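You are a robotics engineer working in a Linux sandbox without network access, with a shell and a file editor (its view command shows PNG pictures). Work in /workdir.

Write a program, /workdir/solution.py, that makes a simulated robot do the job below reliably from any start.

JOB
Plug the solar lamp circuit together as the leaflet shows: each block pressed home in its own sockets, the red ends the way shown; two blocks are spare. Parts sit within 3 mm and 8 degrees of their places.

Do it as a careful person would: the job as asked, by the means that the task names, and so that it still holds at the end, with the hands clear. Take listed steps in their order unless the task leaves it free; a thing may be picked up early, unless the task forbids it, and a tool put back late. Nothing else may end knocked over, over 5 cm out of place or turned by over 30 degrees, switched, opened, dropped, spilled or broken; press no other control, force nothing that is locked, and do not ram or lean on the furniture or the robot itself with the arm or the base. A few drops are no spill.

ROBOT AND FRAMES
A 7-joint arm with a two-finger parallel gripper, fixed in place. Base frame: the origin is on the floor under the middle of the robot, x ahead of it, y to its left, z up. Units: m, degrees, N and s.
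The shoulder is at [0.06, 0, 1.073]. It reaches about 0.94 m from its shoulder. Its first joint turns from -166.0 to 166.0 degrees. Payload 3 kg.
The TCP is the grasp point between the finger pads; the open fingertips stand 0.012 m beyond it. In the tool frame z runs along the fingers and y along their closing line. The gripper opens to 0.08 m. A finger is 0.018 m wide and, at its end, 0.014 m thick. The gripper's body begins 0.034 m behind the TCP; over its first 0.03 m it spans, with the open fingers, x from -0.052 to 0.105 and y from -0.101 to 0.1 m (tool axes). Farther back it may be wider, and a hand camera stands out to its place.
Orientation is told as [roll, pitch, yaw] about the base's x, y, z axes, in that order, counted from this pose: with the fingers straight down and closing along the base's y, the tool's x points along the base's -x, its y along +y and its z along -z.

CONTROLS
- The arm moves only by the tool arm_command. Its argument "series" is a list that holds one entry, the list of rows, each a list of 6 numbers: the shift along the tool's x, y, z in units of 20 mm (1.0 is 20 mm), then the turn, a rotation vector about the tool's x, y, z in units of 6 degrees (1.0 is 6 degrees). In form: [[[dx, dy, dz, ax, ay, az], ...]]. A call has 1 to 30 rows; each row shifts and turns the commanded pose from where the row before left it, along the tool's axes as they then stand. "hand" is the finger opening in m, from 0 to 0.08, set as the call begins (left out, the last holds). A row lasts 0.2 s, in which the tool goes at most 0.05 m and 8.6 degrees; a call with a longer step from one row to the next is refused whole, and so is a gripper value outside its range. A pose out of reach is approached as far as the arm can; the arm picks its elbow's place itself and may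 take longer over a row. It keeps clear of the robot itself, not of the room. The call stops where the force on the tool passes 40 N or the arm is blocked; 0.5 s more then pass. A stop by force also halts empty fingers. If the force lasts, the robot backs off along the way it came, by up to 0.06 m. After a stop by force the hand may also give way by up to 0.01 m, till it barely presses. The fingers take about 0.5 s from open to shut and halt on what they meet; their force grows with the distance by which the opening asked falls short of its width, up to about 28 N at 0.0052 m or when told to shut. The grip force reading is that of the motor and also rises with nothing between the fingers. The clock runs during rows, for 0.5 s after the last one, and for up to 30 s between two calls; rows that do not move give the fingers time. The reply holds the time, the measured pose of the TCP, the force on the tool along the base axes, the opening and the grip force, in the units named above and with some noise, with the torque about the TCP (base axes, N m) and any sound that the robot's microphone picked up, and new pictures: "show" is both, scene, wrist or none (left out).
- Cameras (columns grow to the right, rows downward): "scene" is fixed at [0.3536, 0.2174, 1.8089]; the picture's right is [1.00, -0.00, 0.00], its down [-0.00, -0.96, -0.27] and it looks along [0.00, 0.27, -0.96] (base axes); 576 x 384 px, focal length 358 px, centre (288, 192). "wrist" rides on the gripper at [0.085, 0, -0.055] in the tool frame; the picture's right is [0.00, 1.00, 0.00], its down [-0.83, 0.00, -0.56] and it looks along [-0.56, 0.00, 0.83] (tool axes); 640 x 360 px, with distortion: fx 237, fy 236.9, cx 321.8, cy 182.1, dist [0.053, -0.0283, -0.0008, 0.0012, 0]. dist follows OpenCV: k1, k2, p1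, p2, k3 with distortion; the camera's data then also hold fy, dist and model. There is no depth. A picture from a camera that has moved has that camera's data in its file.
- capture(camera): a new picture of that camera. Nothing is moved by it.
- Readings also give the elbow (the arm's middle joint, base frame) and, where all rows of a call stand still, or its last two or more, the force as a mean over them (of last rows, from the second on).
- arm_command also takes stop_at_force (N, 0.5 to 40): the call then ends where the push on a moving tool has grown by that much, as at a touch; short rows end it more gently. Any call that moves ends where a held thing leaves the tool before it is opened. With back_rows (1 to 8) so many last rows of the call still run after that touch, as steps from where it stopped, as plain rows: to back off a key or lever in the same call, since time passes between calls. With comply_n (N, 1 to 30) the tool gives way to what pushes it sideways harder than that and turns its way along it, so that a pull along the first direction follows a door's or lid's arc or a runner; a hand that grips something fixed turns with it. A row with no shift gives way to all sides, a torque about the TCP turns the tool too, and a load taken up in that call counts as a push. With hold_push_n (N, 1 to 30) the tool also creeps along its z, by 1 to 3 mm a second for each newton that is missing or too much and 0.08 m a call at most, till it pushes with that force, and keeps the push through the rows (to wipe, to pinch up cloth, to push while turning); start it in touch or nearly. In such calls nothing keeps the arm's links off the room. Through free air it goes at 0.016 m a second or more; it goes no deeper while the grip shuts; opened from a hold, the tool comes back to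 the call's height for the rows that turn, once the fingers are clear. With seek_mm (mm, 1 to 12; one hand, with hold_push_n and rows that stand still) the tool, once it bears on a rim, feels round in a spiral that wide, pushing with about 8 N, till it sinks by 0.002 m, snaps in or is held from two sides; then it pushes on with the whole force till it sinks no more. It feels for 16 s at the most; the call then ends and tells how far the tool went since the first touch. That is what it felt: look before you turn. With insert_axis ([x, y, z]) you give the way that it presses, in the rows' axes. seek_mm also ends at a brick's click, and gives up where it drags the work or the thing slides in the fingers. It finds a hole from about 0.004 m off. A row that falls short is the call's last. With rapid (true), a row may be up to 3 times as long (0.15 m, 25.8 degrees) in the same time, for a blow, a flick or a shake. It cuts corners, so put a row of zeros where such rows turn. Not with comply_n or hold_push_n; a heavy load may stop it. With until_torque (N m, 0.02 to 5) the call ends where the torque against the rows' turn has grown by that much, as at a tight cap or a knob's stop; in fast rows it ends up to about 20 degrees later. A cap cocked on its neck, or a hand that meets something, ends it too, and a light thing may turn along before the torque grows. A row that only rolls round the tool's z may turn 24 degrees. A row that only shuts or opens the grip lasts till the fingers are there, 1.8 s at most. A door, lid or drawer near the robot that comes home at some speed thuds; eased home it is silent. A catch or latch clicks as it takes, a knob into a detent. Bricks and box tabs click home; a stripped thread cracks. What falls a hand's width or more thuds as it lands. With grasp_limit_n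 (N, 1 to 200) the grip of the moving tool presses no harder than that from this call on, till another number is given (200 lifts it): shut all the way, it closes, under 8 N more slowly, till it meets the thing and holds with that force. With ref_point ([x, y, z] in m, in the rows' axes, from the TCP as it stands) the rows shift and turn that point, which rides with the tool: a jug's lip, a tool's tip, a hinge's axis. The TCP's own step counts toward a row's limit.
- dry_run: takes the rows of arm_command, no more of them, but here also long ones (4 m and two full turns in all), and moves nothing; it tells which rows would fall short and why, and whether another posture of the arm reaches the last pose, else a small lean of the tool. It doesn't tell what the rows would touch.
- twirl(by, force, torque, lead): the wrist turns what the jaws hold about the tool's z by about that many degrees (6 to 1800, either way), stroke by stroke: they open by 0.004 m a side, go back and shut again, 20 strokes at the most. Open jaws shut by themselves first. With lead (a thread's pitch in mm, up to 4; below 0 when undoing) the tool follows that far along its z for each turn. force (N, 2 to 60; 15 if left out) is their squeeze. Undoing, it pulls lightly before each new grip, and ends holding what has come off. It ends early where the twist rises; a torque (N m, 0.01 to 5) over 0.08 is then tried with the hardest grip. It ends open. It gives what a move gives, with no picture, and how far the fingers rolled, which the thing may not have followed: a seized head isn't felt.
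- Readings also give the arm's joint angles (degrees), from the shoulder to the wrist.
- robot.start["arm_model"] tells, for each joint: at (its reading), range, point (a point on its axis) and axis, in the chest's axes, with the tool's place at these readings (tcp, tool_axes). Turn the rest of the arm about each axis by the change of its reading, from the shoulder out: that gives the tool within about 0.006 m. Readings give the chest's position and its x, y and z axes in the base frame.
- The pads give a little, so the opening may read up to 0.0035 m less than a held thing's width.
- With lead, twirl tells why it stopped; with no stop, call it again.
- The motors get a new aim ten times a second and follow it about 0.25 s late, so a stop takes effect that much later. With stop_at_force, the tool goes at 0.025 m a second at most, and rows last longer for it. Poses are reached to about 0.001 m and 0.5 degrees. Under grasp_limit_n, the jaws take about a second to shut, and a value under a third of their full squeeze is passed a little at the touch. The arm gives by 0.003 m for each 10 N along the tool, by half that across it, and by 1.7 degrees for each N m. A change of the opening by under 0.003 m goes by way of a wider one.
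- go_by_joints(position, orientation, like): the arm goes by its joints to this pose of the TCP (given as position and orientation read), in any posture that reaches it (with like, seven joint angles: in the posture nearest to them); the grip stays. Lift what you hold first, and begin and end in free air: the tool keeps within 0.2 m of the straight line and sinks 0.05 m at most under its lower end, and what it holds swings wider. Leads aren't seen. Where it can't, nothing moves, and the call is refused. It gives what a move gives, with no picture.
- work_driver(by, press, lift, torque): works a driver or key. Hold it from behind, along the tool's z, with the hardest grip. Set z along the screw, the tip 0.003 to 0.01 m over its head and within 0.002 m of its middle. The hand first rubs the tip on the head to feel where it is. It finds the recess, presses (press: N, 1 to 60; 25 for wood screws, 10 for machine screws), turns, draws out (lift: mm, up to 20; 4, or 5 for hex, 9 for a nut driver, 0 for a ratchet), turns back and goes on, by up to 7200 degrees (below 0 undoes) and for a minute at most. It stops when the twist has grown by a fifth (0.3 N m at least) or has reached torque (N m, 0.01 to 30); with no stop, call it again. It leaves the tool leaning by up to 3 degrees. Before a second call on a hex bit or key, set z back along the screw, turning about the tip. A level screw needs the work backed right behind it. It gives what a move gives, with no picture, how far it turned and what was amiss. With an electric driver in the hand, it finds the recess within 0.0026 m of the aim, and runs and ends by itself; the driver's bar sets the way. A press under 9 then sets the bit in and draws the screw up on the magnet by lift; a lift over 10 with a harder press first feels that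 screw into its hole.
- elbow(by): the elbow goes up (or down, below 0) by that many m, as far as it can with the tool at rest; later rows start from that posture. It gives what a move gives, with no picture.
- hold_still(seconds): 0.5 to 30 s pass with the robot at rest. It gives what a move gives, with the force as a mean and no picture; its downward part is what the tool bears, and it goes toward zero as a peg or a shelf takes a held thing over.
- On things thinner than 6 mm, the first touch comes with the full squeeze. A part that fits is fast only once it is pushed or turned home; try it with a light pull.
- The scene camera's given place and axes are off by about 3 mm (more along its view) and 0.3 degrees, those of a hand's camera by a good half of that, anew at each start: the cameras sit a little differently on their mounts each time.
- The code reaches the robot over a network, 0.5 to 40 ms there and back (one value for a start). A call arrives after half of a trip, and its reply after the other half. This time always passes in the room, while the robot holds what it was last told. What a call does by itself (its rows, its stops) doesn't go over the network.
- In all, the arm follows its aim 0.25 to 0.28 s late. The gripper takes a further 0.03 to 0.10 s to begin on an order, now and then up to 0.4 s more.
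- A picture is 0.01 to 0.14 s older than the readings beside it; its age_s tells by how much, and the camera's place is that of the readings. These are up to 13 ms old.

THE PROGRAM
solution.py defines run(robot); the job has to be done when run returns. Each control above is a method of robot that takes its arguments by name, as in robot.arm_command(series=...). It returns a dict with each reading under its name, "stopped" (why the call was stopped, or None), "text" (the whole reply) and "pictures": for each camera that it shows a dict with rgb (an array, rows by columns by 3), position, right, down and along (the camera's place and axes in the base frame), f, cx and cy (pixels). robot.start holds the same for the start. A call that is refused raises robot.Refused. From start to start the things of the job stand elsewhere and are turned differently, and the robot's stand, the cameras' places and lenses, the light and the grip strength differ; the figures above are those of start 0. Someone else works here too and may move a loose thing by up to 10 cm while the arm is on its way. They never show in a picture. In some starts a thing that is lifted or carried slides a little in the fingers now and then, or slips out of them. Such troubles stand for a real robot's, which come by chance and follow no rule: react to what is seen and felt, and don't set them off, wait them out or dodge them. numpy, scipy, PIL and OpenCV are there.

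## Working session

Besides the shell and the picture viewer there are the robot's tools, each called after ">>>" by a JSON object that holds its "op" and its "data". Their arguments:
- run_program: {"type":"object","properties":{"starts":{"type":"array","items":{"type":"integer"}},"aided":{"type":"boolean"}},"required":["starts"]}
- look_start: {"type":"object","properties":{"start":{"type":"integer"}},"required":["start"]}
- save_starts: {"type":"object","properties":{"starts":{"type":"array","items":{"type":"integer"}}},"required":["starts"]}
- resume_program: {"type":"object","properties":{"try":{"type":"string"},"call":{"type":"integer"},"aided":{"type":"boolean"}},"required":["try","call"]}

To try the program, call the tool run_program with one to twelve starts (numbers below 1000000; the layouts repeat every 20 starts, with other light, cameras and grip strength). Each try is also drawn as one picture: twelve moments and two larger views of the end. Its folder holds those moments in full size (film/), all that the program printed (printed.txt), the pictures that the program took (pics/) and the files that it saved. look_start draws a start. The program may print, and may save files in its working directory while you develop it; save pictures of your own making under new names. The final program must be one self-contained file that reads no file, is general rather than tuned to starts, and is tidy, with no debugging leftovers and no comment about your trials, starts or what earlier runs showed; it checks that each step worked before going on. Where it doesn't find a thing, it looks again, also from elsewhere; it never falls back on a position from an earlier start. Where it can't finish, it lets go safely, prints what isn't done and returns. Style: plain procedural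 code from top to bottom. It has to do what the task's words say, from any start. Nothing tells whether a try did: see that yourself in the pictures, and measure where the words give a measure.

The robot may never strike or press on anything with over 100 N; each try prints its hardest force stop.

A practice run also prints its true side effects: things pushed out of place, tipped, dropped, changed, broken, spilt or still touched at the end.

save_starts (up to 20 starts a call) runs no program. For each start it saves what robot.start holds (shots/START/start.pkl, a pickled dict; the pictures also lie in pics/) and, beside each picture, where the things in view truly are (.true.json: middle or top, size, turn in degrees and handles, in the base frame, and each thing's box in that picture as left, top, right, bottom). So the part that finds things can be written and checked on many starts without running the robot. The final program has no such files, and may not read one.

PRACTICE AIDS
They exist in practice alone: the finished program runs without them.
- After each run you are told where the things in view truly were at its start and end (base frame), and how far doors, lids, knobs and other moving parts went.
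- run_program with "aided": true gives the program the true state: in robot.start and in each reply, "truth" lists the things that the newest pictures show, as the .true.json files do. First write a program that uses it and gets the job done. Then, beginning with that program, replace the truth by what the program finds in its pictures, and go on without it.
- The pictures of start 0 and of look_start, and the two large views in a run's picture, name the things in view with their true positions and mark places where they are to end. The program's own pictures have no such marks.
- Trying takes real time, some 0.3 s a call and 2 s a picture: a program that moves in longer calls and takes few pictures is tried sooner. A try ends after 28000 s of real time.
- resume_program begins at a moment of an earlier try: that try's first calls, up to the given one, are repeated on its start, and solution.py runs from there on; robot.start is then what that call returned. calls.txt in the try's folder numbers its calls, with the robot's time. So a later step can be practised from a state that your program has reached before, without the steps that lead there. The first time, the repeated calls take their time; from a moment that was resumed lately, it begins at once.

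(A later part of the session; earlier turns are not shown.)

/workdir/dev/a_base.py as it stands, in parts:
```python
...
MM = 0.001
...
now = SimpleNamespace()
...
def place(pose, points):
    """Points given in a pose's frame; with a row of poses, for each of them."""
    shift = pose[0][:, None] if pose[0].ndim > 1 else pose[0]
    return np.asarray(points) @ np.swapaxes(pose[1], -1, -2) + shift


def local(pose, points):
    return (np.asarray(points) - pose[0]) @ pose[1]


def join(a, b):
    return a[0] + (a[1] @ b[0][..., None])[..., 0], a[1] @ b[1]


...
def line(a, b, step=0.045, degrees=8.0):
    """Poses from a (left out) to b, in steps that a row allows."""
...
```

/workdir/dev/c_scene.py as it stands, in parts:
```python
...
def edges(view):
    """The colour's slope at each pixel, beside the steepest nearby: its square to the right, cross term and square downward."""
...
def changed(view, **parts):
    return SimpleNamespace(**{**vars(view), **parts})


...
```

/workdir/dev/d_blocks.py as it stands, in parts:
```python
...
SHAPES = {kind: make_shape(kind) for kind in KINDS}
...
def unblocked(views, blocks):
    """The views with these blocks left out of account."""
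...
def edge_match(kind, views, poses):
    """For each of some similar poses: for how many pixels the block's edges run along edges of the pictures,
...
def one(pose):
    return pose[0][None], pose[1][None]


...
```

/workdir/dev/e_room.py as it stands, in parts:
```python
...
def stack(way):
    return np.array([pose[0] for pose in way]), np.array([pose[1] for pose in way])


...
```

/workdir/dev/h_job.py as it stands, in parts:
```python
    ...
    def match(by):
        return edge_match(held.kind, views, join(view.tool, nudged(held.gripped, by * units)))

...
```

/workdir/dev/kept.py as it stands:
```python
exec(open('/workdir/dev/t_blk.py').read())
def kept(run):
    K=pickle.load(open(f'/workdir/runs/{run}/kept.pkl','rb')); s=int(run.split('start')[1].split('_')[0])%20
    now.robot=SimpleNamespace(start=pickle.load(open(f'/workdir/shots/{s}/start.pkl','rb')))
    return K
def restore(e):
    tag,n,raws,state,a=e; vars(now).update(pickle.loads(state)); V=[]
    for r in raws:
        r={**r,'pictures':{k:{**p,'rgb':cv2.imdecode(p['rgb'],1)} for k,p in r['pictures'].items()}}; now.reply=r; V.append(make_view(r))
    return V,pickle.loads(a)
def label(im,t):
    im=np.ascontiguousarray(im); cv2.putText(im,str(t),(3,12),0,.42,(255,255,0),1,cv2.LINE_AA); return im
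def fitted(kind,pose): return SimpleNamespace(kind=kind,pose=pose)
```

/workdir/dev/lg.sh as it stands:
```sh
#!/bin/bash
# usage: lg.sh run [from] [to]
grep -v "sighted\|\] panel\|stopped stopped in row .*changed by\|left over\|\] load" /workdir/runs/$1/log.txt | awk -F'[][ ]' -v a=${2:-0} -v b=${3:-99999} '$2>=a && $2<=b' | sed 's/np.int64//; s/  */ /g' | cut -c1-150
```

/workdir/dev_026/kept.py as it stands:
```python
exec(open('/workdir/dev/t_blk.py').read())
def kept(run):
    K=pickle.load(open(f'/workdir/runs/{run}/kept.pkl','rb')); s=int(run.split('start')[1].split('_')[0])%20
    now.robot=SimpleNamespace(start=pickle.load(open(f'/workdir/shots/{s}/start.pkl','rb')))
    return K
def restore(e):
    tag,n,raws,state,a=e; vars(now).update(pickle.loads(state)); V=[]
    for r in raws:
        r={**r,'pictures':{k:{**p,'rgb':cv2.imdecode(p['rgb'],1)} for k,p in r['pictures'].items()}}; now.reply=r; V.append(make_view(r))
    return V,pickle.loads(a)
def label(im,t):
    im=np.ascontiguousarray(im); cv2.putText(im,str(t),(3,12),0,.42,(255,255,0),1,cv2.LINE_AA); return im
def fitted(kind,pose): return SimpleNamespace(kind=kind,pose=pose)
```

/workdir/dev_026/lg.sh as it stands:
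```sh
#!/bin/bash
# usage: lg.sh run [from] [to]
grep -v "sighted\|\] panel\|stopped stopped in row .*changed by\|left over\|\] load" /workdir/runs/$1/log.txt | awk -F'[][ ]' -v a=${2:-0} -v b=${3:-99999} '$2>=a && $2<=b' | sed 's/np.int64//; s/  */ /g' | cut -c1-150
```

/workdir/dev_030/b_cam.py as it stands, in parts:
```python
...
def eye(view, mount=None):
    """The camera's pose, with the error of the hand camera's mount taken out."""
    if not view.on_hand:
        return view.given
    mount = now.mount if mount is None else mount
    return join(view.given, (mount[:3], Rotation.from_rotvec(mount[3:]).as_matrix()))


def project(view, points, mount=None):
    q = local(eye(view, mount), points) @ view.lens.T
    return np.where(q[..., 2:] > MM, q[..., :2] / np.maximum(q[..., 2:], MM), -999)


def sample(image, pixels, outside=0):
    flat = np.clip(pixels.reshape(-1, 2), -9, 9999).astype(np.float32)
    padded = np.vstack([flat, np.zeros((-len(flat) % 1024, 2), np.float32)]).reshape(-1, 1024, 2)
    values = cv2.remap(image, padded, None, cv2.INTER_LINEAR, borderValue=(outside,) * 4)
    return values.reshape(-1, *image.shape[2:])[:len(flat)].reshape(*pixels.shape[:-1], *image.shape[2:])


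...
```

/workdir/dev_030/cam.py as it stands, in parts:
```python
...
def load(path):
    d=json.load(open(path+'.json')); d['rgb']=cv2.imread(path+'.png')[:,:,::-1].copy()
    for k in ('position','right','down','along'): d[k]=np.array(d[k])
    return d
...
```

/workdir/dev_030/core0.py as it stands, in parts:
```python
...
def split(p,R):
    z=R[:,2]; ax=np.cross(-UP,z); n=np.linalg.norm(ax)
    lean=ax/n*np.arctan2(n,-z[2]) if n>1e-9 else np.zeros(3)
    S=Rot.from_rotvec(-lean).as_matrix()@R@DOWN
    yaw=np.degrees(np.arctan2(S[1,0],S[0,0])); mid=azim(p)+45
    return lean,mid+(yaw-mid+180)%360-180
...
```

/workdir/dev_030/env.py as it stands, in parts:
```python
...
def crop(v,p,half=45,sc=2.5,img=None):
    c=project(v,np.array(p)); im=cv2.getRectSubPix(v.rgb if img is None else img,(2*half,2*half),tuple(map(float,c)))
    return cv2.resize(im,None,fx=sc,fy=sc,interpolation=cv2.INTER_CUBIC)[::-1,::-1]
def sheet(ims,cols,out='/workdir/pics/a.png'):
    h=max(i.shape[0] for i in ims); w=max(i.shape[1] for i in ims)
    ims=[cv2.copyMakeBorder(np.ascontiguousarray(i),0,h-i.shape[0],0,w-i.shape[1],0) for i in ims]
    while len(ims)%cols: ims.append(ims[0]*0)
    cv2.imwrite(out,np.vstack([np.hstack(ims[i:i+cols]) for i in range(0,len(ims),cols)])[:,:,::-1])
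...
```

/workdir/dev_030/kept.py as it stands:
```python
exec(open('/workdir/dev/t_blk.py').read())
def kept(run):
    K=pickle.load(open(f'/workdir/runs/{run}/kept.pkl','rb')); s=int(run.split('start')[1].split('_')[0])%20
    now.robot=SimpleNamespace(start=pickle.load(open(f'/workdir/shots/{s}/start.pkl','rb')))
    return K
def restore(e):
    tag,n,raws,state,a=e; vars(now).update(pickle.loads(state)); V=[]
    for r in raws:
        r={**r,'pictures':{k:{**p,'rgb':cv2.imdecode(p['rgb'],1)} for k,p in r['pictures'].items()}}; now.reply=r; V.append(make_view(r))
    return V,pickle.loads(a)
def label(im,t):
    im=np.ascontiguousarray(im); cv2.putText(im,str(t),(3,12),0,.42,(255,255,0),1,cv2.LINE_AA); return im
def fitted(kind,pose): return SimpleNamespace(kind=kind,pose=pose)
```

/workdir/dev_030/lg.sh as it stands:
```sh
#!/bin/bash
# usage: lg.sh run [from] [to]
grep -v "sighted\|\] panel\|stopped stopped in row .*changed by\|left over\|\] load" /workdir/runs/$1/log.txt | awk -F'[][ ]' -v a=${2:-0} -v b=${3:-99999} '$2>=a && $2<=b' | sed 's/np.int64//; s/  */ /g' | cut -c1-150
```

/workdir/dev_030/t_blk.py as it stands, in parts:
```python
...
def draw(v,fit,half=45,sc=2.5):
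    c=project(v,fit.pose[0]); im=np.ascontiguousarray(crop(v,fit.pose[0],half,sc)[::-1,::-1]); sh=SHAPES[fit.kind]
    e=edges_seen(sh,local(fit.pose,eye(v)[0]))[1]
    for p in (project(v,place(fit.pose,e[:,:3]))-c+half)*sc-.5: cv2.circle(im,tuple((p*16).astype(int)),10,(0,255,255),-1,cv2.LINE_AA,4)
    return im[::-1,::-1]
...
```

>>> {"op": "run_program", "data": {"starts": [131,135,136,137,138,142,143,148]}}

```text
start 131: the program ran to its end; ended at 1037 s after 525 calls; force stops 0; side effects: none; picture: runs/035_start131/film.png
truly, at the start (base frame, m): solar block middle [0.482, 0.641, 0.769], turned 129.0 degrees; diode block middle [0.483, 0.35, 0.78], turned 151.0 degrees; capacitor block middle [0.353, 0.31, 0.782], turned -117.0 degrees; fuse block middle [0.402, -0.015, 0.78], turned -114.0 degrees; resistor block middle [0.395, 0.467, 0.78], turned 174.0 degrees; lamp block middle [0.37, 0.054, 0.783], turned 135.0 degrees; link block middle [0.627, 0.155, 0.777], turned 83.0 degrees; link block middle [0.42, 0.033, 0.777], turned 103.0 degrees; link block middle [0.447, 0.6, 0.768], turned -149.0 degrees; link block middle [0.601, -0.05, 0.766], turned 48.0 degrees; link block middle [0.66, 0.362, 0.768], turned 162.0 degrees; link block middle [0.582, -0.131, 0.777], turned -147.0 degrees; spare resistor block middle [0.44, -0.144, 0.782], turned -90.0 degrees; socket panel middle [0.52, 0.2, 0.77], turned -90.0 degrees; circuit work board middle [0.495, 0.2, 0.762], turned -90.0 degrees; circuit leaflet middle [0.792, 0.092, 0.883], turned -95.0 degrees
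truly, at the end (base frame, m): solar block middle [0.548, 0.29, 0.786], turned 0.0 degrees; diode block middle [0.578, 0.26, 0.788], turned 90.0 degrees; capacitor block middle [0.548, 0.23, 0.791], turned 0.0 degrees; fuse block middle [0.579, 0.2, 0.788], turned -90.0 degrees; resistor block middle [0.549, 0.11, 0.788], turned 0.0 degrees; lamp block middle [0.489, 0.11, 0.791], turned 0.0 degrees; link block middle [0.459, 0.2, 0.785], turned 90.0 degrees; link block middle [0.459, 0.14, 0.785], turned -90.0 degrees; link block middle [0.488, 0.23, 0.785], turned -179.0 degrees; link block middle [0.579, 0.14, 0.785], turned 90.0 degrees; link block middle [0.488, 0.29, 0.785], turned -1.0 degrees; link block middle [0.458, 0.26, 0.785], turned -90.0 degrees; socket panel middle [0.519, 0.2, 0.77], turned -90.0 degrees; circuit work board middle [0.495, 0.2, 0.762], turned -90.0 degrees; circuit leaflet middle [0.792, 0.092, 0.883], turned -95.0 degrees; spare lamp block middle [0.56, 0.489, 0.785], turned -90.0 degrees
All twelve blocks are plugged in.

start 135: the program ran to its end; ended at 816 s after 434 calls; force stops 0; side effects: none; picture: runs/035_start135/film.png
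truly, at the start (base frame, m): solar block middle [0.11, 0.52, 0.778], turned 151.0 degrees; diode block middle [0.5, 0.274, 0.78], turned -128.0 degrees; capacitor block middle [0.013, 0.595, 0.782], turned 67.0 degrees; fuse block middle [0.4, 0.28, 0.782], turned 17.0 degrees; resistor block middle [0.17, 0.751, 0.78], turned -64.0 degrees; lamp block middle [0.465, 0.294, 0.783], turned 61.0 degrees; link block middle [0.152, 0.598, 0.777], turned -20.0 degrees; link block middle [0.272, 0.35, 0.777], turned -108.0 degrees; link block middle [0.354, 0.612, 0.777], turned 41.0 degrees; link block middle [0.34, 0.734, 0.768], turned 153.0 degrees; link block middle [0.063, 0.674, 0.777], turned -104.0 degrees; link block middle [0.323, 0.284, 0.777], turned -55.0 degrees; socket panel middle [0.297, 0.509, 0.77], turned -45.0 degrees; circuit work board middle [0.279, 0.491, 0.762], turned -45.0 degrees; spare lamp block middle [0.121, 0.742, 0.785], turned -45.0 degrees
truly, at the end (base frame, m): solar block middle [0.254, 0.593, 0.786], turned 45.0 degrees; diode block middle [0.297, 0.593, 0.788], turned 135.0 degrees; capacitor block middle [0.296, 0.551, 0.791], turned 45.0 degrees; fuse block middle [0.339, 0.55, 0.788], turned 135.0 degrees; resistor block middle [0.381, 0.465, 0.788], turned 44.0 degrees; lamp block middle [0.338, 0.423, 0.791], turned 45.0 degrees; link block middle [0.253, 0.466, 0.785], turned -45.0 degrees; link block middle [0.211, 0.509, 0.785], turned -45.0 degrees; link block middle [0.254, 0.508, 0.785], turned -135.0 degrees; link block middle [0.381, 0.508, 0.785], turned 135.0 degrees; link block middle [0.211, 0.551, 0.785], turned -135.0 degrees; link block middle [0.296, 0.423, 0.785], turned -45.0 degrees; socket panel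 middle [0.296, 0.508, 0.77], turned -45.0 degrees; circuit work board middle [0.279, 0.491, 0.762], turned -45.0 degrees; spare lamp block middle [0.121, 0.742, 0.785], turned -45.0 degrees; circuit leaflet middle [0.482, 0.767, 0.883], turned -34.0 degrees
All twelve blocks are plugged in.

start 136: the program ran to its end; ended at 1072 s after 550 calls; force stops 0; side effects: none; picture: runs/035_start136/film.png
truly, at the start (base frame, m): solar block middle [0.57, 0.579, 0.769], turned 42.0 degrees; diode block middle [0.368, 0.353, 0.78], turned 131.0 degrees; capacitor block middle [0.105, 0.796, 0.773], turned 32.0 degrees; fuse block middle [0.505, 0.334, 0.78], turned -108.0 degrees; resistor block middle [0.175, 0.665, 0.78], turned 120.0 degrees; lamp block middle [0.578, 0.488, 0.774], turned 130.0 degrees; link block middle [0.247, 0.782, 0.777], turned -109.0 degrees; link block middle [0.279, 0.36, 0.777], turned 176.0 degrees; link block middle [0.084, 0.564, 0.777], turned -78.0 degrees; link block middle [0.33, 0.256, 0.768], turned 16.0 degrees; link block middle [0.16, 0.475, 0.777], turned -41.0 degrees; link block middle [0.48, 0.162, 0.777], turned 143.0 degrees; spare resistor block middle [0.554, 0.209, 0.782], turned -45.0 degrees
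truly, at the end (base frame, m): solar block middle [0.325, 0.594, 0.786], turned 45.0 degrees; diode block middle [0.367, 0.593, 0.788], turned 136.0 degrees; capacitor block middle [0.367, 0.551, 0.791], turned 45.0 degrees; fuse block middle [0.409, 0.551, 0.788], turned -45.0 degrees; resistor block middle [0.452, 0.466, 0.788], turned -135.0 degrees; lamp block middle [0.409, 0.424, 0.791], turned 45.0 degrees; link block middle [0.325, 0.509, 0.785], turned 45.0 degrees; link block middle [0.282, 0.551, 0.785], turned -135.0 degrees; link block middle [0.367, 0.424, 0.785], turned -45.0 degrees; link block middle [0.452, 0.508, 0.785], turned 134.0 degrees; link block middle [0.282, 0.509, 0.785], turned -45.0 degrees; link block middle [0.325, 0.466, 0.785], turned -45.0 degrees; socket panel middle [0.367, 0.509, 0.77], turned -45.0 degrees; circuit work board middle [0.35, 0.491, 0.762], turned -45.0 degrees; spare lamp block middle [0.192, 0.742, 0.785], turned -45.0 degrees; circuit leaflet middle [0.563, 0.755, 0.883], turned -48.0 degrees
All twelve blocks are plugged in.

start 137: the program ran to its end; ended at 965 s after 495 calls; force stops 0; side effects: none; picture: runs/035_start137/film.png
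truly, at the start (base frame, m): solar block middle [0.037, 0.792, 0.769], turned -58.0 degrees; diode block middle [0.566, 0.543, 0.78], turned -17.0 degrees; capacitor block middle [0.274, 0.815, 0.782], turned -108.0 degrees; fuse block middle [0.707, 0.349, 0.78], turned -27.0 degrees; resistor block middle [0.179, 0.712, 0.78], turned -98.0 degrees; lamp block middle [0.736, 0.432, 0.765], turned -2.0 degrees; link block middle [0.198, 0.581, 0.777], turned -166.0 degrees; link block middle [0.569, 0.486, 0.777], turned 125.0 degrees; link block middle [0.452, 0.374, 0.779], turned -179.0 degrees; link block middle [0.462, 0.264, 0.777], turned 159.0 degrees; link block middle [0.289, 0.47, 0.777], turned -159.0 degrees; link block middle [0.615, 0.279, 0.777], turned 161.0 degrees; spare resistor block middle [0.59, 0.245, 0.782], turned -45.0 degrees; socket panel middle [0.403, 0.544, 0.77], turned -45.0 degrees; circuit work board middle [0.385, 0.527, 0.762], turned -45.0 degrees
truly, at the end (base frame, m): solar block middle [0.355, 0.624, 0.786], turned 47.0 degrees; diode block middle [0.397, 0.625, 0.788], turned 137.0 degrees; capacitor block middle [0.399, 0.583, 0.791], turned 47.0 degrees; fuse block middle [0.441, 0.584, 0.788], turned 137.0 degrees; resistor block middle [0.486, 0.501, 0.788], turned 47.0 degrees; lamp block middle [0.445, 0.457, 0.791], turned 47.0 degrees; link block middle [0.314, 0.58, 0.785], turned -133.0 degrees; link block middle [0.485, 0.543, 0.785], turned 137.0 degrees; link block middle [0.403, 0.455, 0.785], turned -43.0 degrees; link block middle [0.315, 0.537, 0.785], turned 136.0 degrees; link block middle [0.359, 0.496, 0.785], turned -43.0 degrees; link block middle [0.358, 0.539, 0.785], turned -133.0 degrees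; socket panel middle [0.4, 0.54, 0.77], turned -43.0 degrees; circuit work board middle [0.385, 0.527, 0.762], turned -45.0 degrees; circuit leaflet middle [0.626, 0.757, 0.883], turned -28.0 degrees; spare lamp block middle [0.227, 0.777, 0.785], turned -45.0 degrees
Setback: the solar block doesn't go in
All twelve blocks are plugged in.

start 138: the program ran to its end; ended at 949 s after 485 calls; force stops 0; side effects: none; picture: runs/035_start138/film.png
truly, at the start (base frame, m): solar block middle [0.284, 0.74, 0.778], turned -65.0 degrees; diode block middle [0.514, 0.17, 0.78], turned 129.0 degrees; capacitor block middle [0.156, 0.688, 0.782], turned 34.0 degrees; fuse block middle [0.611, 0.419, 0.78], turned 147.0 degrees; resistor block middle [0.1, 0.605, 0.78], turned 13.0 degrees; lamp block middle [0.554, 0.518, 0.774], turned 77.0 degrees; link block middle [-0.006, 0.75, 0.768], turned -4.0 degrees; link block middle [0.668, 0.331, 0.777], turned -151.0 degrees; link block middle [0.059, 0.671, 0.777], turned -32.0 degrees; link block middle [0.318, 0.278, 0.757], turned -126.0 degrees; link block middle [0.156, 0.53, 0.777], turned -51.0 degrees; link block middle [0.284, 0.433, 0.777], turned -36.0 degrees; socket panel middle [0.368, 0.509, 0.77], turned -45.0 degrees; spare resistor block middle [0.554, 0.209, 0.782], turned -45.0 degrees; circuit work board middle [0.35, 0.491, 0.762], turned -45.0 degrees
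truly, at the end (base frame, m): solar block middle [0.325, 0.594, 0.786], turned 45.0 degrees; diode block middle [0.367, 0.594, 0.788], turned 135.0 degrees; capacitor block middle [0.367, 0.552, 0.791], turned 45.0 degrees; fuse block middle [0.41, 0.552, 0.788], turned -45.0 degrees; resistor block middle [0.452, 0.467, 0.788], turned 45.0 degrees; lamp block middle [0.41, 0.424, 0.791], turned 45.0 degrees; link block middle [0.325, 0.509, 0.785], turned 45.0 degrees; link block middle [0.283, 0.552, 0.785], turned 45.0 degrees; link block middle [0.367, 0.424, 0.785], turned -45.0 degrees; link block middle [0.452, 0.509, 0.785], turned 135.0 degrees; link block middle [0.325, 0.467, 0.785], turned -46.0 degrees; link block middle [0.282, 0.509, 0.785], turned 135.0 degrees; socket panel middle [0.367, 0.509, 0.77], turned -45.0 degrees; circuit work board middle [0.35, 0.492, 0.762], turned -45.0 degrees; circuit leaflet middle [0.571, 0.718, 0.883], turned -38.0 degrees; spare lamp block middle [0.192, 0.742, 0.785], turned -45.0 degrees
Setback: the arm was stopped on its way
The link block has slipped out.
All twelve blocks are plugged in.

start 142: the program ran to its end; ended at 1086 s after 554 calls; force stops 0; side effects: none; picture: runs/035_start142/film.png
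truly, at the start (base frame, m): solar block middle [0.267, 0.818, 0.778], turned -172.0 degrees; diode block middle [0.291, 0.429, 0.78], turned -111.0 degrees; capacitor block middle [0.101, 0.817, 0.773], turned -71.0 degrees; fuse block middle [0.721, 0.326, 0.771], turned -154.0 degrees; resistor block middle [0.117, 0.729, 0.782], turned 76.0 degrees; lamp block middle [0.648, 0.516, 0.759], turned 106.0 degrees; link block middle [0.04, 0.732, 0.768], turned 82.0 degrees; link block middle [0.529, 0.238, 0.777], turned 28.0 degrees; link block middle [0.353, 0.387, 0.777], turned 103.0 degrees; link block middle [0.591, 0.148, 0.757], turned 4.0 degrees; link block middle [0.39, 0.761, 0.757], turned 67.0 degrees; link block middle [0.461, 0.272, 0.777], turned -27.0 degrees; circuit work board middle [0.385, 0.527, 0.762], turned -45.0 degrees; socket panel middle [0.403, 0.544, 0.77], turned -45.0 degrees; spare lamp block middle [0.227, 0.777, 0.785], turned -45.0 degrees
truly, at the end (base frame, m): solar block middle [0.36, 0.629, 0.786], turned 45.0 degrees; diode block middle [0.403, 0.629, 0.788], turned 135.0 degrees; capacitor block middle [0.403, 0.586, 0.791], turned 45.0 degrees; fuse block middle [0.445, 0.586, 0.788], turned -45.0 degrees; resistor block middle [0.488, 0.501, 0.788], turned -135.0 degrees; lamp block middle [0.445, 0.459, 0.791], turned 45.0 degrees; link block middle [0.318, 0.586, 0.785], turned -135.0 degrees; link block middle [0.403, 0.459, 0.785], turned 135.0 degrees; link block middle [0.318, 0.544, 0.785], turned 135.0 degrees; link block middle [0.36, 0.544, 0.785], turned -135.0 degrees; link block middle [0.488, 0.544, 0.785], turned 135.0 degrees; link block middle [0.36, 0.501, 0.785], turned -45.0 degrees; socket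 panel middle [0.403, 0.544, 0.77], turned -45.0 degrees; circuit work board middle [0.385, 0.527, 0.762], turned -45.0 degrees; circuit leaflet middle [0.674, 0.693, 0.883], turned -55.0 degrees; spare lamp block middle [0.227, 0.777, 0.785], turned -45.0 degrees
Setback: the arm didn't get there
All twelve blocks are plugged in.

start 143: the program ran to its end; ended at 978 s after 496 calls; force stops 0; side effects: none; picture: runs/035_start143/film.png
truly, at the start (base frame, m): solar block middle [0.206, 0.486, 0.778], turned 71.0 degrees; diode block middle [0.288, 0.345, 0.78], turned 139.0 degrees; capacitor block middle [0.105, 0.571, 0.782], turned -153.0 degrees; fuse block middle [0.494, 0.216, 0.78], turned -154.0 degrees; resistor block middle [0.211, 0.663, 0.78], turned 23.0 degrees; lamp block middle [0.723, 0.313, 0.783], turned -10.0 degrees; link block middle [0.029, 0.718, 0.757], turned 89.0 degrees; link block middle [0.521, 0.375, 0.777], turned -100.0 degrees; link block middle [0.064, 0.721, 0.757], turned 146.0 degrees; link block middle [0.482, 0.342, 0.777], turned 172.0 degrees; link block middle [0.025, 0.617, 0.777], turned -128.0 degrees; link block middle [0.591, 0.221, 0.777], turned -67.0 degrees; spare resistor block middle [0.59, 0.174, 0.782], turned -45.0 degrees; circuit work board middle [0.385, 0.456, 0.762], turned -45.0 degrees; socket panel middle [0.403, 0.474, 0.77], turned -45.0 degrees
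truly, at the end (base frame, m): solar block middle [0.36, 0.558, 0.786], turned 45.0 degrees; diode block middle [0.403, 0.558, 0.788], turned 135.0 degrees; capacitor block middle [0.403, 0.516, 0.791], turned 45.0 degrees; fuse block middle [0.445, 0.515, 0.788], turned 135.0 degrees; resistor block middle [0.487, 0.43, 0.788], turned -135.0 degrees; lamp block middle [0.445, 0.388, 0.791], turned 45.0 degrees; link block middle [0.36, 0.473, 0.785], turned 46.0 degrees; link block middle [0.402, 0.388, 0.785], turned 135.0 degrees; link block middle [0.487, 0.473, 0.785], turned 135.0 degrees; link block middle [0.318, 0.473, 0.785], turned -45.0 degrees; link block middle [0.318, 0.516, 0.785], turned -135.0 degrees; link block middle [0.36, 0.431, 0.785], turned 135.0 degrees; socket panel middle [0.403, 0.473, 0.77], turned -45.0 degrees; circuit work board middle [0.385, 0.456, 0.762], turned -45.0 degrees; circuit leaflet middle [0.592, 0.672, 0.883], turned -40.0 degrees; spare lamp block middle [0.227, 0.706, 0.785], turned -45.0 degrees
All twelve blocks are plugged in.

start 148: the program ran to its end; ended at 988 s after 502 calls; force stops 0; side effects: none; picture: runs/035_start148/film.png
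truly, at the start (base frame, m): solar block middle [0.435, 0.637, 0.769], turned -93.0 degrees; diode block middle [0.504, -0.159, 0.78], turned -25.0 degrees; capacitor block middle [0.492, 0.362, 0.782], turned 67.0 degrees; fuse block middle [0.656, 0.041, 0.771], turned -76.0 degrees; resistor block middle [0.5, 0.509, 0.78], turned 25.0 degrees; lamp block middle [0.398, -0.091, 0.783], turned -36.0 degrees; link block middle [0.576, 0.541, 0.777], turned 163.0 degrees; link block middle [0.735, -0.09, 0.757], turned 42.0 degrees; link block middle [0.658, 0.362, 0.768], turned -21.0 degrees; link block middle [0.363, 0.204, 0.777], turned -31.0 degrees; link block middle [0.38, 0.35, 0.777], turned -130.0 degrees; link block middle [0.533, -0.118, 0.777], turned -22.0 degrees; spare lamp block middle [0.56, 0.489, 0.785], turned -90.0 degrees; socket panel middle [0.52, 0.2, 0.77], turned -90.0 degrees; circuit work board middle [0.495, 0.2, 0.762], turned -90.0 degrees
truly, at the end (base frame, m): solar block middle [0.548, 0.291, 0.786], turned 0.0 degrees; diode block middle [0.578, 0.261, 0.788], turned 90.0 degrees; capacitor block middle [0.548, 0.231, 0.791], turned 0.0 degrees; fuse block middle [0.578, 0.201, 0.788], turned 90.0 degrees; resistor block middle [0.548, 0.111, 0.788], turned 0.0 degrees; lamp block middle [0.488, 0.11, 0.791], turned 0.0 degrees; link block middle [0.488, 0.23, 0.785], turned -180.0 degrees; link block middle [0.578, 0.141, 0.785], turned 91.0 degrees; link block middle [0.488, 0.29, 0.785], turned -180.0 degrees; link block middle [0.458, 0.14, 0.785], turned 90.0 degrees; link block middle [0.458, 0.2, 0.785], turned 90.0 degrees; link block middle [0.458, 0.26, 0.785], turned -90.0 degrees; socket panel middle [0.518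, 0.2, 0.77], turned -90.0 degrees; circuit work board middle [0.495, 0.2, 0.762], turned -90.0 degrees; circuit leaflet middle [0.82, 0.138, 0.883], turned -81.0 degrees; spare lamp block middle [0.56, 0.489, 0.785], turned -90.0 degrees
Setback: the solar block doesn't go in
All twelve blocks are plugged in.
```

```bash
cd /workdir; for r in 137 148; do n=$(grep "doesn't go in" runs/035_start$r/log.txt | awk -F'[][ ]' '{print $2}'); echo "== $r $n"; dev/lg.sh 035_start$r $((n-36)) $((n+16)) | grep -v "stopped stopped" | uniq | cut -c1-125; done; n=$(grep "didn't get" runs/035_start142/log.txt | awk -F'[][ ]' '{print $2}'); echo == 142;  awk -F'[][ ]' -v a=$((n-12)) -v b=$((n+6)) '$2>=a && $2<=b' runs/035_start142/log.txt | grep -v "sighted\|\] panel" | cut -c1-150; grep -c unwind runs/035*/log.txt | tr '\n' ' '
```

```text
== 137 270
[238 458s] inspected solar 7.1 [-0.434 -0.083 -0.006] [-0. -0. 1.] -58.0
[241 468s] grasp True [-0.8 -0.5 0. -5. ] 0.03 [0.4 0. 5. ] -2.4
[241 468s] hover solar 6.5 1839 [0.121 0.149 0. ]
[245 476s] grip solar True -5 0.018 0.018 43.9 [-0.352 -0.855 -0.075]
[247 478s] held solar 84 [-0.1 -0.4 0.4] far 28 [ 0.7 -0.8 9.5]
[247 478s] deliver solar True [-0.09 0.029 0.011] [0. 0. 1.] 10.4
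[249 483s] held solar 80 [ 0. 0.1 -0. ] far 4 [ 0.7 -0.4 -8.7]
[251 487s] held solar 75 [0.1 0.2 0.2] far 12 [ 0.3 0. -7.4]
[254 492s] short solar [ 0.4 0.7 14.9] False the force on the tool changed by
[255 495s] short solar [1.9 0.1 1.6] False it sank and bears again, or is h
[256 497s] short solar [1.9 0.2 1.6] False the force on the tool changed by
[258 500s] held solar 73 [0.1 0.2 0.4] far 17 [-0. 0.3 -6.9]
[261 505s] short solar [ 0.7 0.3 14.9] False the force on the tool changed by
[262 508s] short solar [ 1.8 -0.3 1.4] False it sank and bears again, or is h
[263 510s] short solar [ 1.8 -0.4 1.4] False None
[265 514s] held solar 74 [0.1 0.1 0.5] far 17 [ 0.1 0.2 -7.3]
[268 520s] short solar [2.1 0.1 1.7] False : the force on the tool changed b
[269 522s] short solar [ 2. -0. 1.6] False None
[270 524s] SETBACK the solar block doesn't go in
[272 527s] deliver solar False [ 0.176 -0.08 0.009] [0. 0. 1.] 10.7
[276 535s] sockets 1 1
[279 541s] short solar [-0.1 0.1 0.3] False None
== 148 331
[297 598s] inspected solar 7.1 [-0.438 -0.085 -0.006] [-0. 0. 1.] -93.3
[299 606s] grasp True [-0.998 0.058 -0. 0. ] 0.03 [0. 0. 5.] -2.4
[299 606s] hover solar 6.8 1930 [-0.44 -0.144 0. ]
[304 615s] grip solar True 0 0.018 0.018 39.0 [ 0.247 -0.269 0.1 ]
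[306 618s] held solar 83 [-0.3 -0.6 0.4] far 29 [-0. -0.5 10.6]
[306 618s] deliver solar True [-0.091 0.028 0.011] [0. 0. 1.] 6.1
[308 622s] held solar 74 [-0.1 0.2 -0. ] far 5 [-1.3 1.6 3.4]
[310 626s] held solar 68 [0.1 0.3 0.6] far 14 [ 0.3 0.4 -5.3]
[313 630s] short solar [ 0.3 0.8 14.8] False the force on the tool changed by
[314 634s] short solar [1.5 0. 1.8] False it sank and bears again, or is h
[315 635s] short solar [1.5 0.1 1.7] False the force on the tool changed by
[317 639s] held solar 68 [0.2 0.3 0.7] far 19 [ 0.7 -0. -6.1]
[320 643s] short solar [ 0.5 0.4 15.5] False the force on the tool changed by
[321 646s] short solar [1.9 0.5 2. ] False it sank and bears again, or is h
[322 648s] short solar [1.8 0.5 2.1] False the force on the tool changed by
[324 652s] held solar 69 [0.2 0.3 0.6] far 20 [ 0.5 0.2 -5.3]
[328 657s] short solar [ 0.2 0.8 15.5] False the force on the tool changed by
[329 661s] short solar [1.9 0.4 2.1] False it sank and bears again, or is h
[330 663s] short solar [2. 0.5 2.2] False the force on the tool changed by
[331 665s] SETBACK the solar block doesn't go in
[333 668s] deliver solar False [0.281 0.04 0.009] [0. 0. 1.] 6.4
[337 676s] sockets 0 2
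[340 680s] short solar [ 0.4 0.7 11.2] False the force on the tool changed by
[341 684s] short solar [-0.3 -0.5 -2.3] False it sank and bears again, or is h
== 142
[149 306s] grasp True [ -1.   -0.1   0.  -25. ] 0.042 [ 1.7  0.  13. ] -0.047
[149 306s] hover link 9.3 2384 [ 0.03  -0.449  0.   ]
[152 312s] left over [0.  0.8 0.5] 0.4 0
[153 314s] grip link True -25 0.029 0.03 35.4 [-0.047 -0.771 -0.536]
[153 314s] slant 0.086
[155 317s] held link 149 [ 0.1 -0.2  0.2] far 14 [ 2.  -1.6  1.1]
[155 317s] deliver link False [ 0.176 -0.08   0.009] [0. 0. 1.] 64.9
[157 322s] held link 127 [ 0.3 -0.1  0.4] far 32 [ 3.5 -4.1 -7.6]
[161 327s] left over [  1.5   1.4 -20.6] 2.1 1
[161 327s] SETBACK the arm didn't get there
[163 329s] held link 132 [-0.  -0.2 -1.2] far 26 [-0.8  1.8  7.6]
[163 329s] deliver link False [-0.244 -0.08   0.009] [0. 0. 1.] 65.0
[166 338s] held link 158 [-0.2  0.3 -0.5] far 10 [-1.7  1.5 -1.8]
runs/035_start131/log.txt:0 runs/035_start135/log.txt:0 runs/035_start136/log.txt:0 runs/035_start137/log.txt:0 runs/035_start138/log.txt:0 runs/035_start142/log.txt:0 runs/035_start143/log.txt:0 runs/035_start148/log.txt:0 
```

```bash
cd /workdir; cat > /tmp/s.py <<'EOF'
import glob,re,numpy as np,collections
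rows=collections.defaultdict(list)
for f in sorted(glob.glob('/workdir/runs/029*/log.txt')+glob.glob('/workdir/runs/03[125]*/log.txt')):
    first=False
    for l in open(f):
        w=l.split()
        if len(w)>3 and w[2]=='grip': first=True; wd=w[7]
        m=re.match(r'\[(\d+) \d+s\] held (\w+) (-?\d+) \[(.*?)\] far (-?\d+) \[(.*?)\]',l)
        if m and first:
            first=False; rows[m[2],wd[:5]].append((int(m[5]),*map(float,m[6].split()),f.split('/')[-2],int(m[1]),int(m[3])))
for k,v in sorted(rows.items()):
    g=np.array([x[0] for x in v]); print(k,len(v),'gain pct',np.percentile(g,[50,75,90]).round(), 'big:',[(x[0],x[1],x[2],x[3],x[4][-3:],x[5]) for x in v if x[0]>20][:9])
EOF
python3 /tmp/s.py | cut -c1-420; cat dev/t_see.py; sed -n 1,40p dev/t_blk.py | cut -c1-200
```

```text
('capacitor', '0.018') 30 gain pct [ 6. 16. 31.] big: [(27, 0.2, -1.7, 0.6, '112', 533), (25, 0.1, 2.3, 2.5, '121', 392), (62, 0.5, -3.0, -1.7, '120', 315), (84, 1.7, 12.1, -7.0, '122', 660), (84, 1.8, 9.9, -4.2, '130', 309)]
('capacitor', '0.03') 11 gain pct [14. 16. 20.] big: [(27, -2.9, 2.2, 4.5, '152', 505)]
('diode', '0.018') 29 gain pct [ 6.  7. 15.] big: [(30, -0.5, -1.4, 0.2, '124', 330), (72, -0.7, 8.1, 4.8, '129', 280)]
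('diode', '0.03') 8 gain pct [ 7. 10. 13.] big: []
('fuse', '0.018') 31 gain pct [ 6.  8. 14.] big: [(58, -1.0, 5.1, 1.1, '132', 635)]
('fuse', '0.03') 8 gain pct [10. 18. 31.] big: [(31, -5.3, 3.7, 8.8, 't66', 397), (32, -5.4, 2.4, -8.0, 't66', 425)]
('lamp', '0.018') 34 gain pct [ 6.  9. 18.] big: [(55, 0.5, -2.5, 1.7, 't57', 384), (29, 0.7, -1.4, 3.9, '142', 498)]
('lamp', '0.03') 8 gain pct [ 9. 10. 10.] big: []
('link', '0.014') 200 gain pct [ 6. 11. 32.] big: [(57, 0.7, -2.8, -1.9, '112', 286), (47, 0.6, -2.1, -5.8, 't40', 131), (31, 1.5, -1.8, 0.5, 't40', 190), (104, 1.0, 5.4, 0.4, 't55', 45), (26, 2.2, -2.1, 2.6, 't55', 76), (21, 0.8, -1.4, -1.7, 't55', 247), (25, 1.0, -1.5, -2.7, 't57', 101), (69, 1.8, 2.3, 1.0, 't66', 101), (23, 1.5, -1.0, 2.2, 't66', 214)]
('link', '0.03') 57 gain pct [21. 32. 43.] big: [(32, -3.1, 1.9, 11.6, '112', 231), (29, -0.2, -0.1, -5.4, 't55', 200), (21, -4.1, 0.7, -4.7, 't63', 158), (26, 1.6, -1.5, 7.1, 't63', 242), (45, 1.7, -0.0, -6.6, 't66', 131), (41, -2.6, 2.7, 6.3, 't69', 195), (40, -0.2, -1.0, -12.1, 't73', 187), (47, 1.4, -2.0, -6.3, '126', 128), (21, -4.1, 3.8, 11.9, '132', 252)]
('resistor', '0.018') 34 gain pct [ 4.  8. 34.] big: [(64, 0.5, 13.7, 2.9, 't73', 499), (58, -0.7, -1.9, 0.7, '122', 773), (40, 0.9, 1.5, 1.8, '123', 923), (95, 0.4, -2.7, 1.1, '130', 428)]
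('resistor', '0.03') 8 gain pct [ 6.  8. 10.] big: []
('solar', '0.018') 37 gain pct [13. 20. 27.] big: [(27, -1.2, 1.1, 6.9, 't40', 249), (25, -0.5, 0.3, 5.8, 't55', 305), (21, 0.9, 0.2, 9.7, 't57', 245), (65, 0.5, -2.5, 2.5, '125', 330), (25, -0.3, -0.3, 12.8, '128', 383), (23, -0.2, 0.9, 8.2, '152', 400), (30, -1.7, 0.8, -6.8, '136', 336), (28, 0.7, -0.8, 9.5, '137', 247), (29, -0.0, -0.5, 10.6, '148', 306)]
('solar', '0.03') 7 gain pct [17. 19. 21.] big: [(21, 0.4, -1.5, 1.1, '122', 605), (21, -0.5, -1.1, 0.5, '142', 358)]
exec(open('/workdir/dev/kept.py').read())
run=sys.argv[1]; K=kept(run); ims=[]
for e in K:
    if str(e[1]) in sys.argv[2:] and e[0] in('inspect','hover'):
        V,a=restore(e); p=a[1] if e[0]=='inspect' else a[1][0]
        ims+=[label(crop(v,p,75,2),f'{e[0]} {e[1]}') for v in V]
sheet(ims,4)
import os; os.environ['OMP_NUM_THREADS']=os.environ['OPENBLAS_NUM_THREADS']='1'
exec(open('/workdir/dev/env.py').read())
cv2.setNumThreads(1)
def draw(v,fit,half=45,sc=2.5):
    c=project(v,fit.pose[0]); im=np.ascontiguousarray(crop(v,fit.pose[0],half,sc)[::-1,::-1]); sh=SHAPES[fit.kind]
    e=edges_seen(sh,local(fit.pose,eye(v)[0]))[1]
    for p in (project(v,place(fit.pose,e[:,:3]))-c+half)*sc-.5: cv2.circle(im,tuple((p*16).astype(int)),10,(0,255,255),-1,cv2.LINE_AA,4)
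    return im[::-1,::-1]
def errs(b,f):
    tips=place(f.pose,SHAPES[f.kind].tips); tilt=np.degrees(np.arccos(np.clip(f.pose[1][2,2],-1,1)))
    if b['tilt']<2:
        T=upright(b); d=local(T,f.pose[0])*1000; R=f.pose[1]
        if not SHAPES[f.kind].polar and R[:,0]@T[1][:,0]<0: R=R@turn(Z,180)
        return d,Rotation.from_matrix(T[1].T@R).as_rotvec(degrees=True)
    return ((tips.min(0)+tips.max(0))/2-b['at'])*1000,np.array([tilt-b['tilt'],0,0])
def job(r):
    V,B=load(r); E=[]; ims=[]
    for b in B:
        W=unblocked([study(v) for v in V if same(v,b)],[])
        if not W: continue
        s=sightings(W,b['at']+[.002,.001,0],(.02,.02),[b['kind']])
        if not s: print(r,b['kind'],'no sighting'); continue
        s=min(s,key=lambda e:np.linalg.norm(e[2]-b['at']))
        f=search(b['kind'],W,s[2])
        if f is None: print(r,b['kind'],'none'); ims+=[crop(v,b['at'],40,2.5) for v in W]; continue
        d,a=errs(b,f)
        if b['tilt']<2: E.append([list(KINDS).index(b['kind']),*d,*a,f.evidence,s[0],np.linalg.norm((s[2]-f.pose[0])[:2])*1000])
        bad=np.abs(d).max()>(1.7 if b['tilt']<2 else 4) or np.abs(a).max()>4.5
        if bad: print(r,b['kind'],b['tilt'],d.round(1),a.round(1),round(f.evidence,2),round(s[0],2)); ims+=[draw(v,f,40,2.5) for v in W]
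    return E,ims
if __name__=='__main__' and sys.argv[0].endswith('t_blk.py'):
  import multiprocessing as mp
  R=mp.Pool(2).map(job,[r for r in runs() if r.split('start')[1] in sys.argv[1].split(',') or sys.argv[1]=='all'],1)
  E=np.array([e for r in R for e in r[0]]); ims=[e for r in R for e in r[1]]
  for k,n in enumerate(KINDS): e=E[E[:,0]==k,1:]; print(f'{n:15s}',np.median(e[:,:7],0).round(1),e[:,:6].std(0).round(1),e[:,6:8].min(0).round(2),e[:,8].max().round(1))
  if ims: sheet(ims[:45],9)
```

```bash
cd /workdir; cat > /tmp/t.py <<'EOF'
exec(open('/workdir/dev/kept.py').read())
ims=[]
for run,n in (('035_start137',247),('035_start148',306),('032_start128',383),('035_start136',336)):
    for e in kept(run):
        if e[0]=='held' and e[1]==n:
            V,(kind,g,k,s)=restore(e); v=V[0]
            ims+=[label(crop(v,join(v.tool,k)[0],60,3),run),label(draw(v,fitted(kind,join(v.tool,k)),60,3),'kept'),label(draw(v,fitted(kind,join(v.tool,s)),60,3),'slid')]
sheet(ims[:9],3)
EOF
python3 /tmp/t.py
```

```text
(no output)
```

View /workdir/pics/a.png

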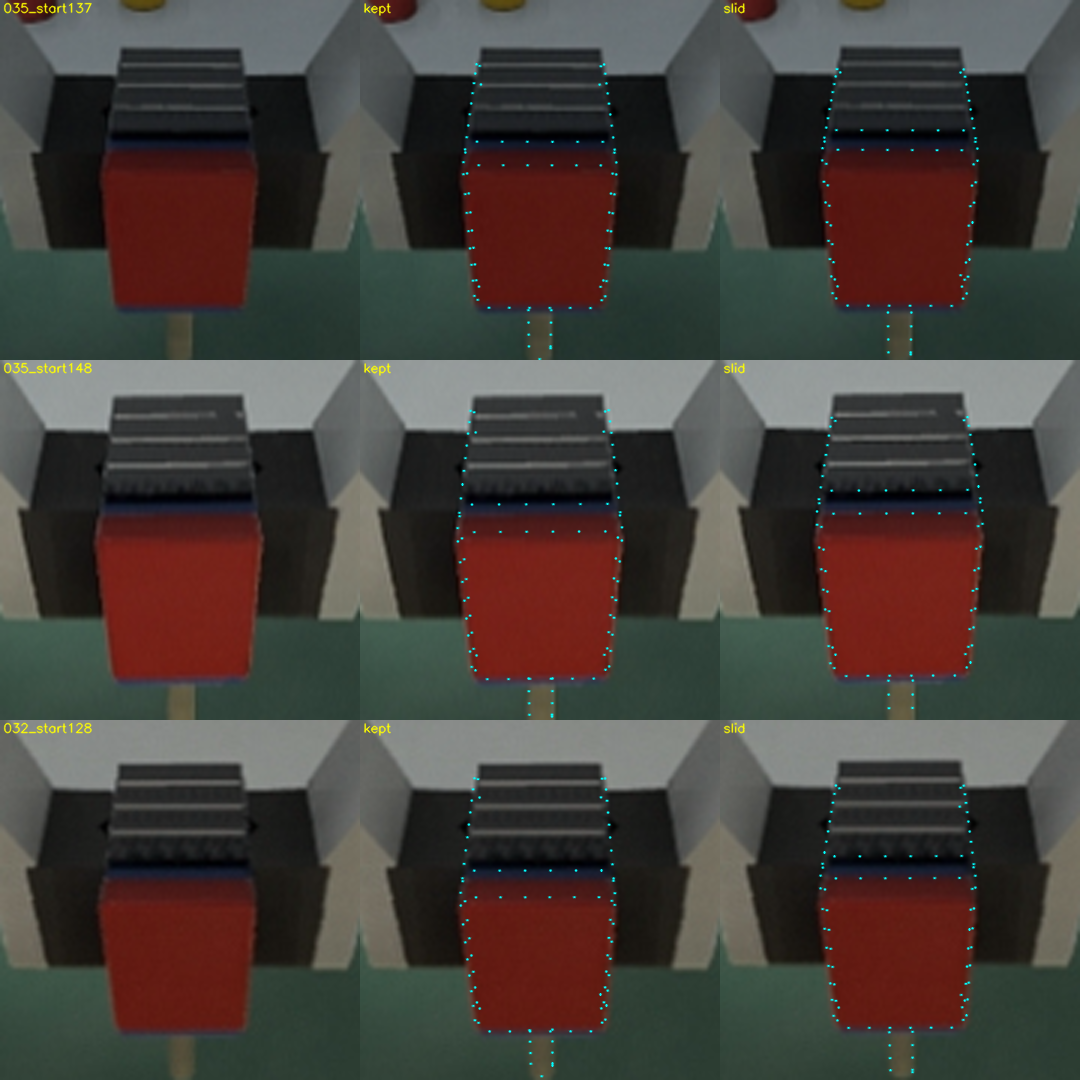

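```bash
cd /workdir; cat > /tmp/t.py <<'EOF'
exec(open('/workdir/dev/kept.py').read())
import collections
rows=collections.defaultdict(list)
for run in ('035_start137','035_start148','035_start131','035_start135','035_start136','035_start138'):
    for e in kept(run):
        if e[0]=='seated' and len(e[2])>=3:
            V,(b,)=restore(e)
            if not SHAPES[b.kind].polar and b.kind!='fuse': continue
            for v in V:
                c=local(b.pose,eye(v)[0]); d=np.linalg.norm(c)
                xs=np.arange(-17,17.01,0.1)*MM
                for name,n,pts in (('top',Z,lambda t:np.stack(np.broadcast_arrays(xs[None],t[:,None]*9*MM,11*MM),-1)),
                                   ('side+',Y,lambda t:np.stack(np.broadcast_arrays(xs[None],9*MM,t[:,None]*11*MM),-1)),
                                   ('side-',-Y,lambda t:np.stack(np.broadcast_arrays(xs[None],-9*MM,t[:,None]*11*MM),-1))):
                    q=c@n/d
                    if q>0.5 and d<0.2:
                        im=sample(v.rgb,project(v,place(b.pose,pts(np.linspace(-1.15,1.15,110)).reshape(-1,3)))).reshape(110,len(xs),3)
                        rows[b.kind,name[:3]].append((q/d,im))
ims=[]
for k in sorted(rows):
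    r=sorted(rows[k],key=lambda t:-t[0])[:3]
    for _,im in r+[r[-1]]*(3-len(r)):
        im=np.ascontiguousarray(np.clip(im*1.5,0,255).astype(np.uint8))
        for x in (-15,10,12,15): cv2.line(im,(int((x+17)*10),100),(int((x+17)*10),110),(0,255,255))
        ims.append(label(im,k))
W=np.vstack([np.hstack(ims[i:i+3]) for i in range(0,len(ims),3)]); cv2.imwrite('/workdir/pics/a.png',W[...,::-1])
EOF
python3 /tmp/t.py
```

```text
(no output)
```

View /workdir/pics/a.png

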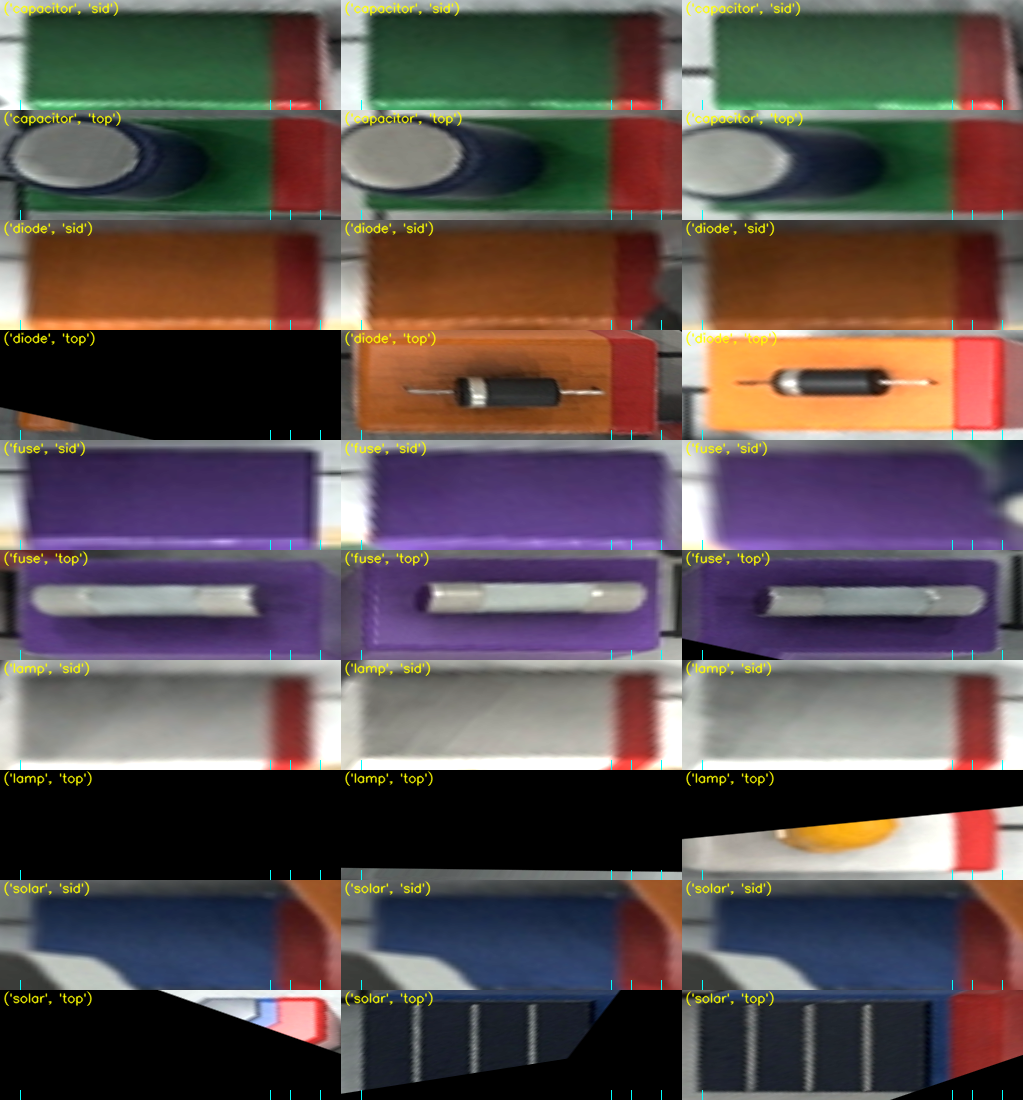

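```bash
cd /workdir; cat > /tmp/c.py <<'EOF'
exec(open('/workdir/dev/kept.py').read())
import glob
H=[];S=[];T=[]
for r in sorted(glob.glob('/workdir/runs/029*')+glob.glob('/workdir/runs/03[125]*')):
    r=r.split('/')[-1]
    for e in kept(r):
        if e[0]=='held': H.append((r,e))
        if e[0]=='snapped': S.append((r,e))
        if e[0]=='seated' and len(e[2])>=3 and pickle.loads(e[4])[0].kind=='solar': T.append((r,e))
pickle.dump((H,S,T),open('/tmp/hs.pkl','wb')); print(len(H),len(S),len(T))
EOF
python3 /tmp/c.py; cat > /tmp/t.py <<'EOF'
exec(open('/workdir/dev/kept.py').read())
H,S,T=pickle.load(open('/tmp/hs.pkl','rb'))
D=[]
for r,e in S+T:
    a=pickle.loads(e[4])
    if a[0].kind!='solar': continue
    V,a=restore(e); pose=a[1] if e[0]=='snapped' else a[0].pose
    W=unblocked([changed(v,free=np.ones_like(v.free) if e[0]=='snapped' else v.free,edge=edges(v)) for v in V],[])
    D.append((e[0],W,pose,now.mount.copy()))
sh=SHAPES['solar']; sh.boxes=sh.boxes[[0,2,3,4]]
def score(rows):
    sh.edges=np.array(rows,np.float32); t=0
    for tag,W,pose,m in D: now.mount=m; t+=edge_match('solar',W,one(pose))[0]*(1 if tag=='snapped' else 2)
    return t/len(D)
for z in (11,11.5,12,12.5,13):
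    xs=np.arange(-16,12,.25); s=[score([(x*MM,y*MM,z*MM,0,3*MM,0,0,0,1,0,1) for y in (-6,-3,0,3,6)]) for x in xs]
    print(z,[(float(xs[i]),round(s[i],1)) for i in range(1,len(s)-1) if s[i]>s[i-1] and s[i]>=s[i+1] and s[i]>2])
    ys=np.arange(5,10,.25); s=[score([(x*MM,k*y*MM,z*MM,3*MM,0,0,0,0,1,0,1) for x in range(-12,7,3) for k in(1,-1)]) for y in ys]
    print('   y',[(float(ys[i]),round(s[i],1)) for i in range(1,len(s)-1) if s[i]>s[i-1] and s[i]>=s[i+1] and s[i]>2])
EOF
python3 /tmp/t.py | sed 's/np.float64//g'
```

```text
1386 383 31
11 [(-14.0, (21.6)), (-8.75, (11.4)), (-5.25, (6.9)), (-2.5, (9.6)), (-1.5, (4.4)), (0.75, (7.6)), (2.75, (7.3)), (4.5, (2.8)), (8.5, (14.2)), (10.25, (27.7))]
   y [(8.75, (30.6))]
11.5 [(-14.25, (28.3)), (-8.5, (21.5)), (-6.5, (2.8)), (-2.75, (21.3)), (-0.5, (3.0)), (3.0, (19.5)), (8.75, (23.2)), (10.0, (25.7))]
   y [(8.5, (41.4))]
12 [(-14.25, (27.5)), (-9.25, (20.0)), (-3.5, (20.7)), (-2.75, (17.8)), (2.25, (18.9)), (3.0, (18.5)), (8.75, (27.5)), (10.25, (17.4))]
   y [(8.5, (46.0))]
12.5 [(-14.0, (21.4)), (-9.25, (22.5)), (-7.75, (18.1)), (-3.75, (23.1)), (-2.25, (19.4)), (2.0, (21.3)), (3.5, (19.1)), (8.75, (20.7)), (10.75, (19.6))]
   y [(8.25, (40.1))]
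13 [(-13.75, (12.6)), (-9.25, (14.5)), (-7.75, (16.1)), (-3.5, (15.4)), (-2.25, (17.8)), (2.25, (15.5)), (3.5, (17.7)), (10.5, (20.2))]
   y [(8.25, (27.7))]
```

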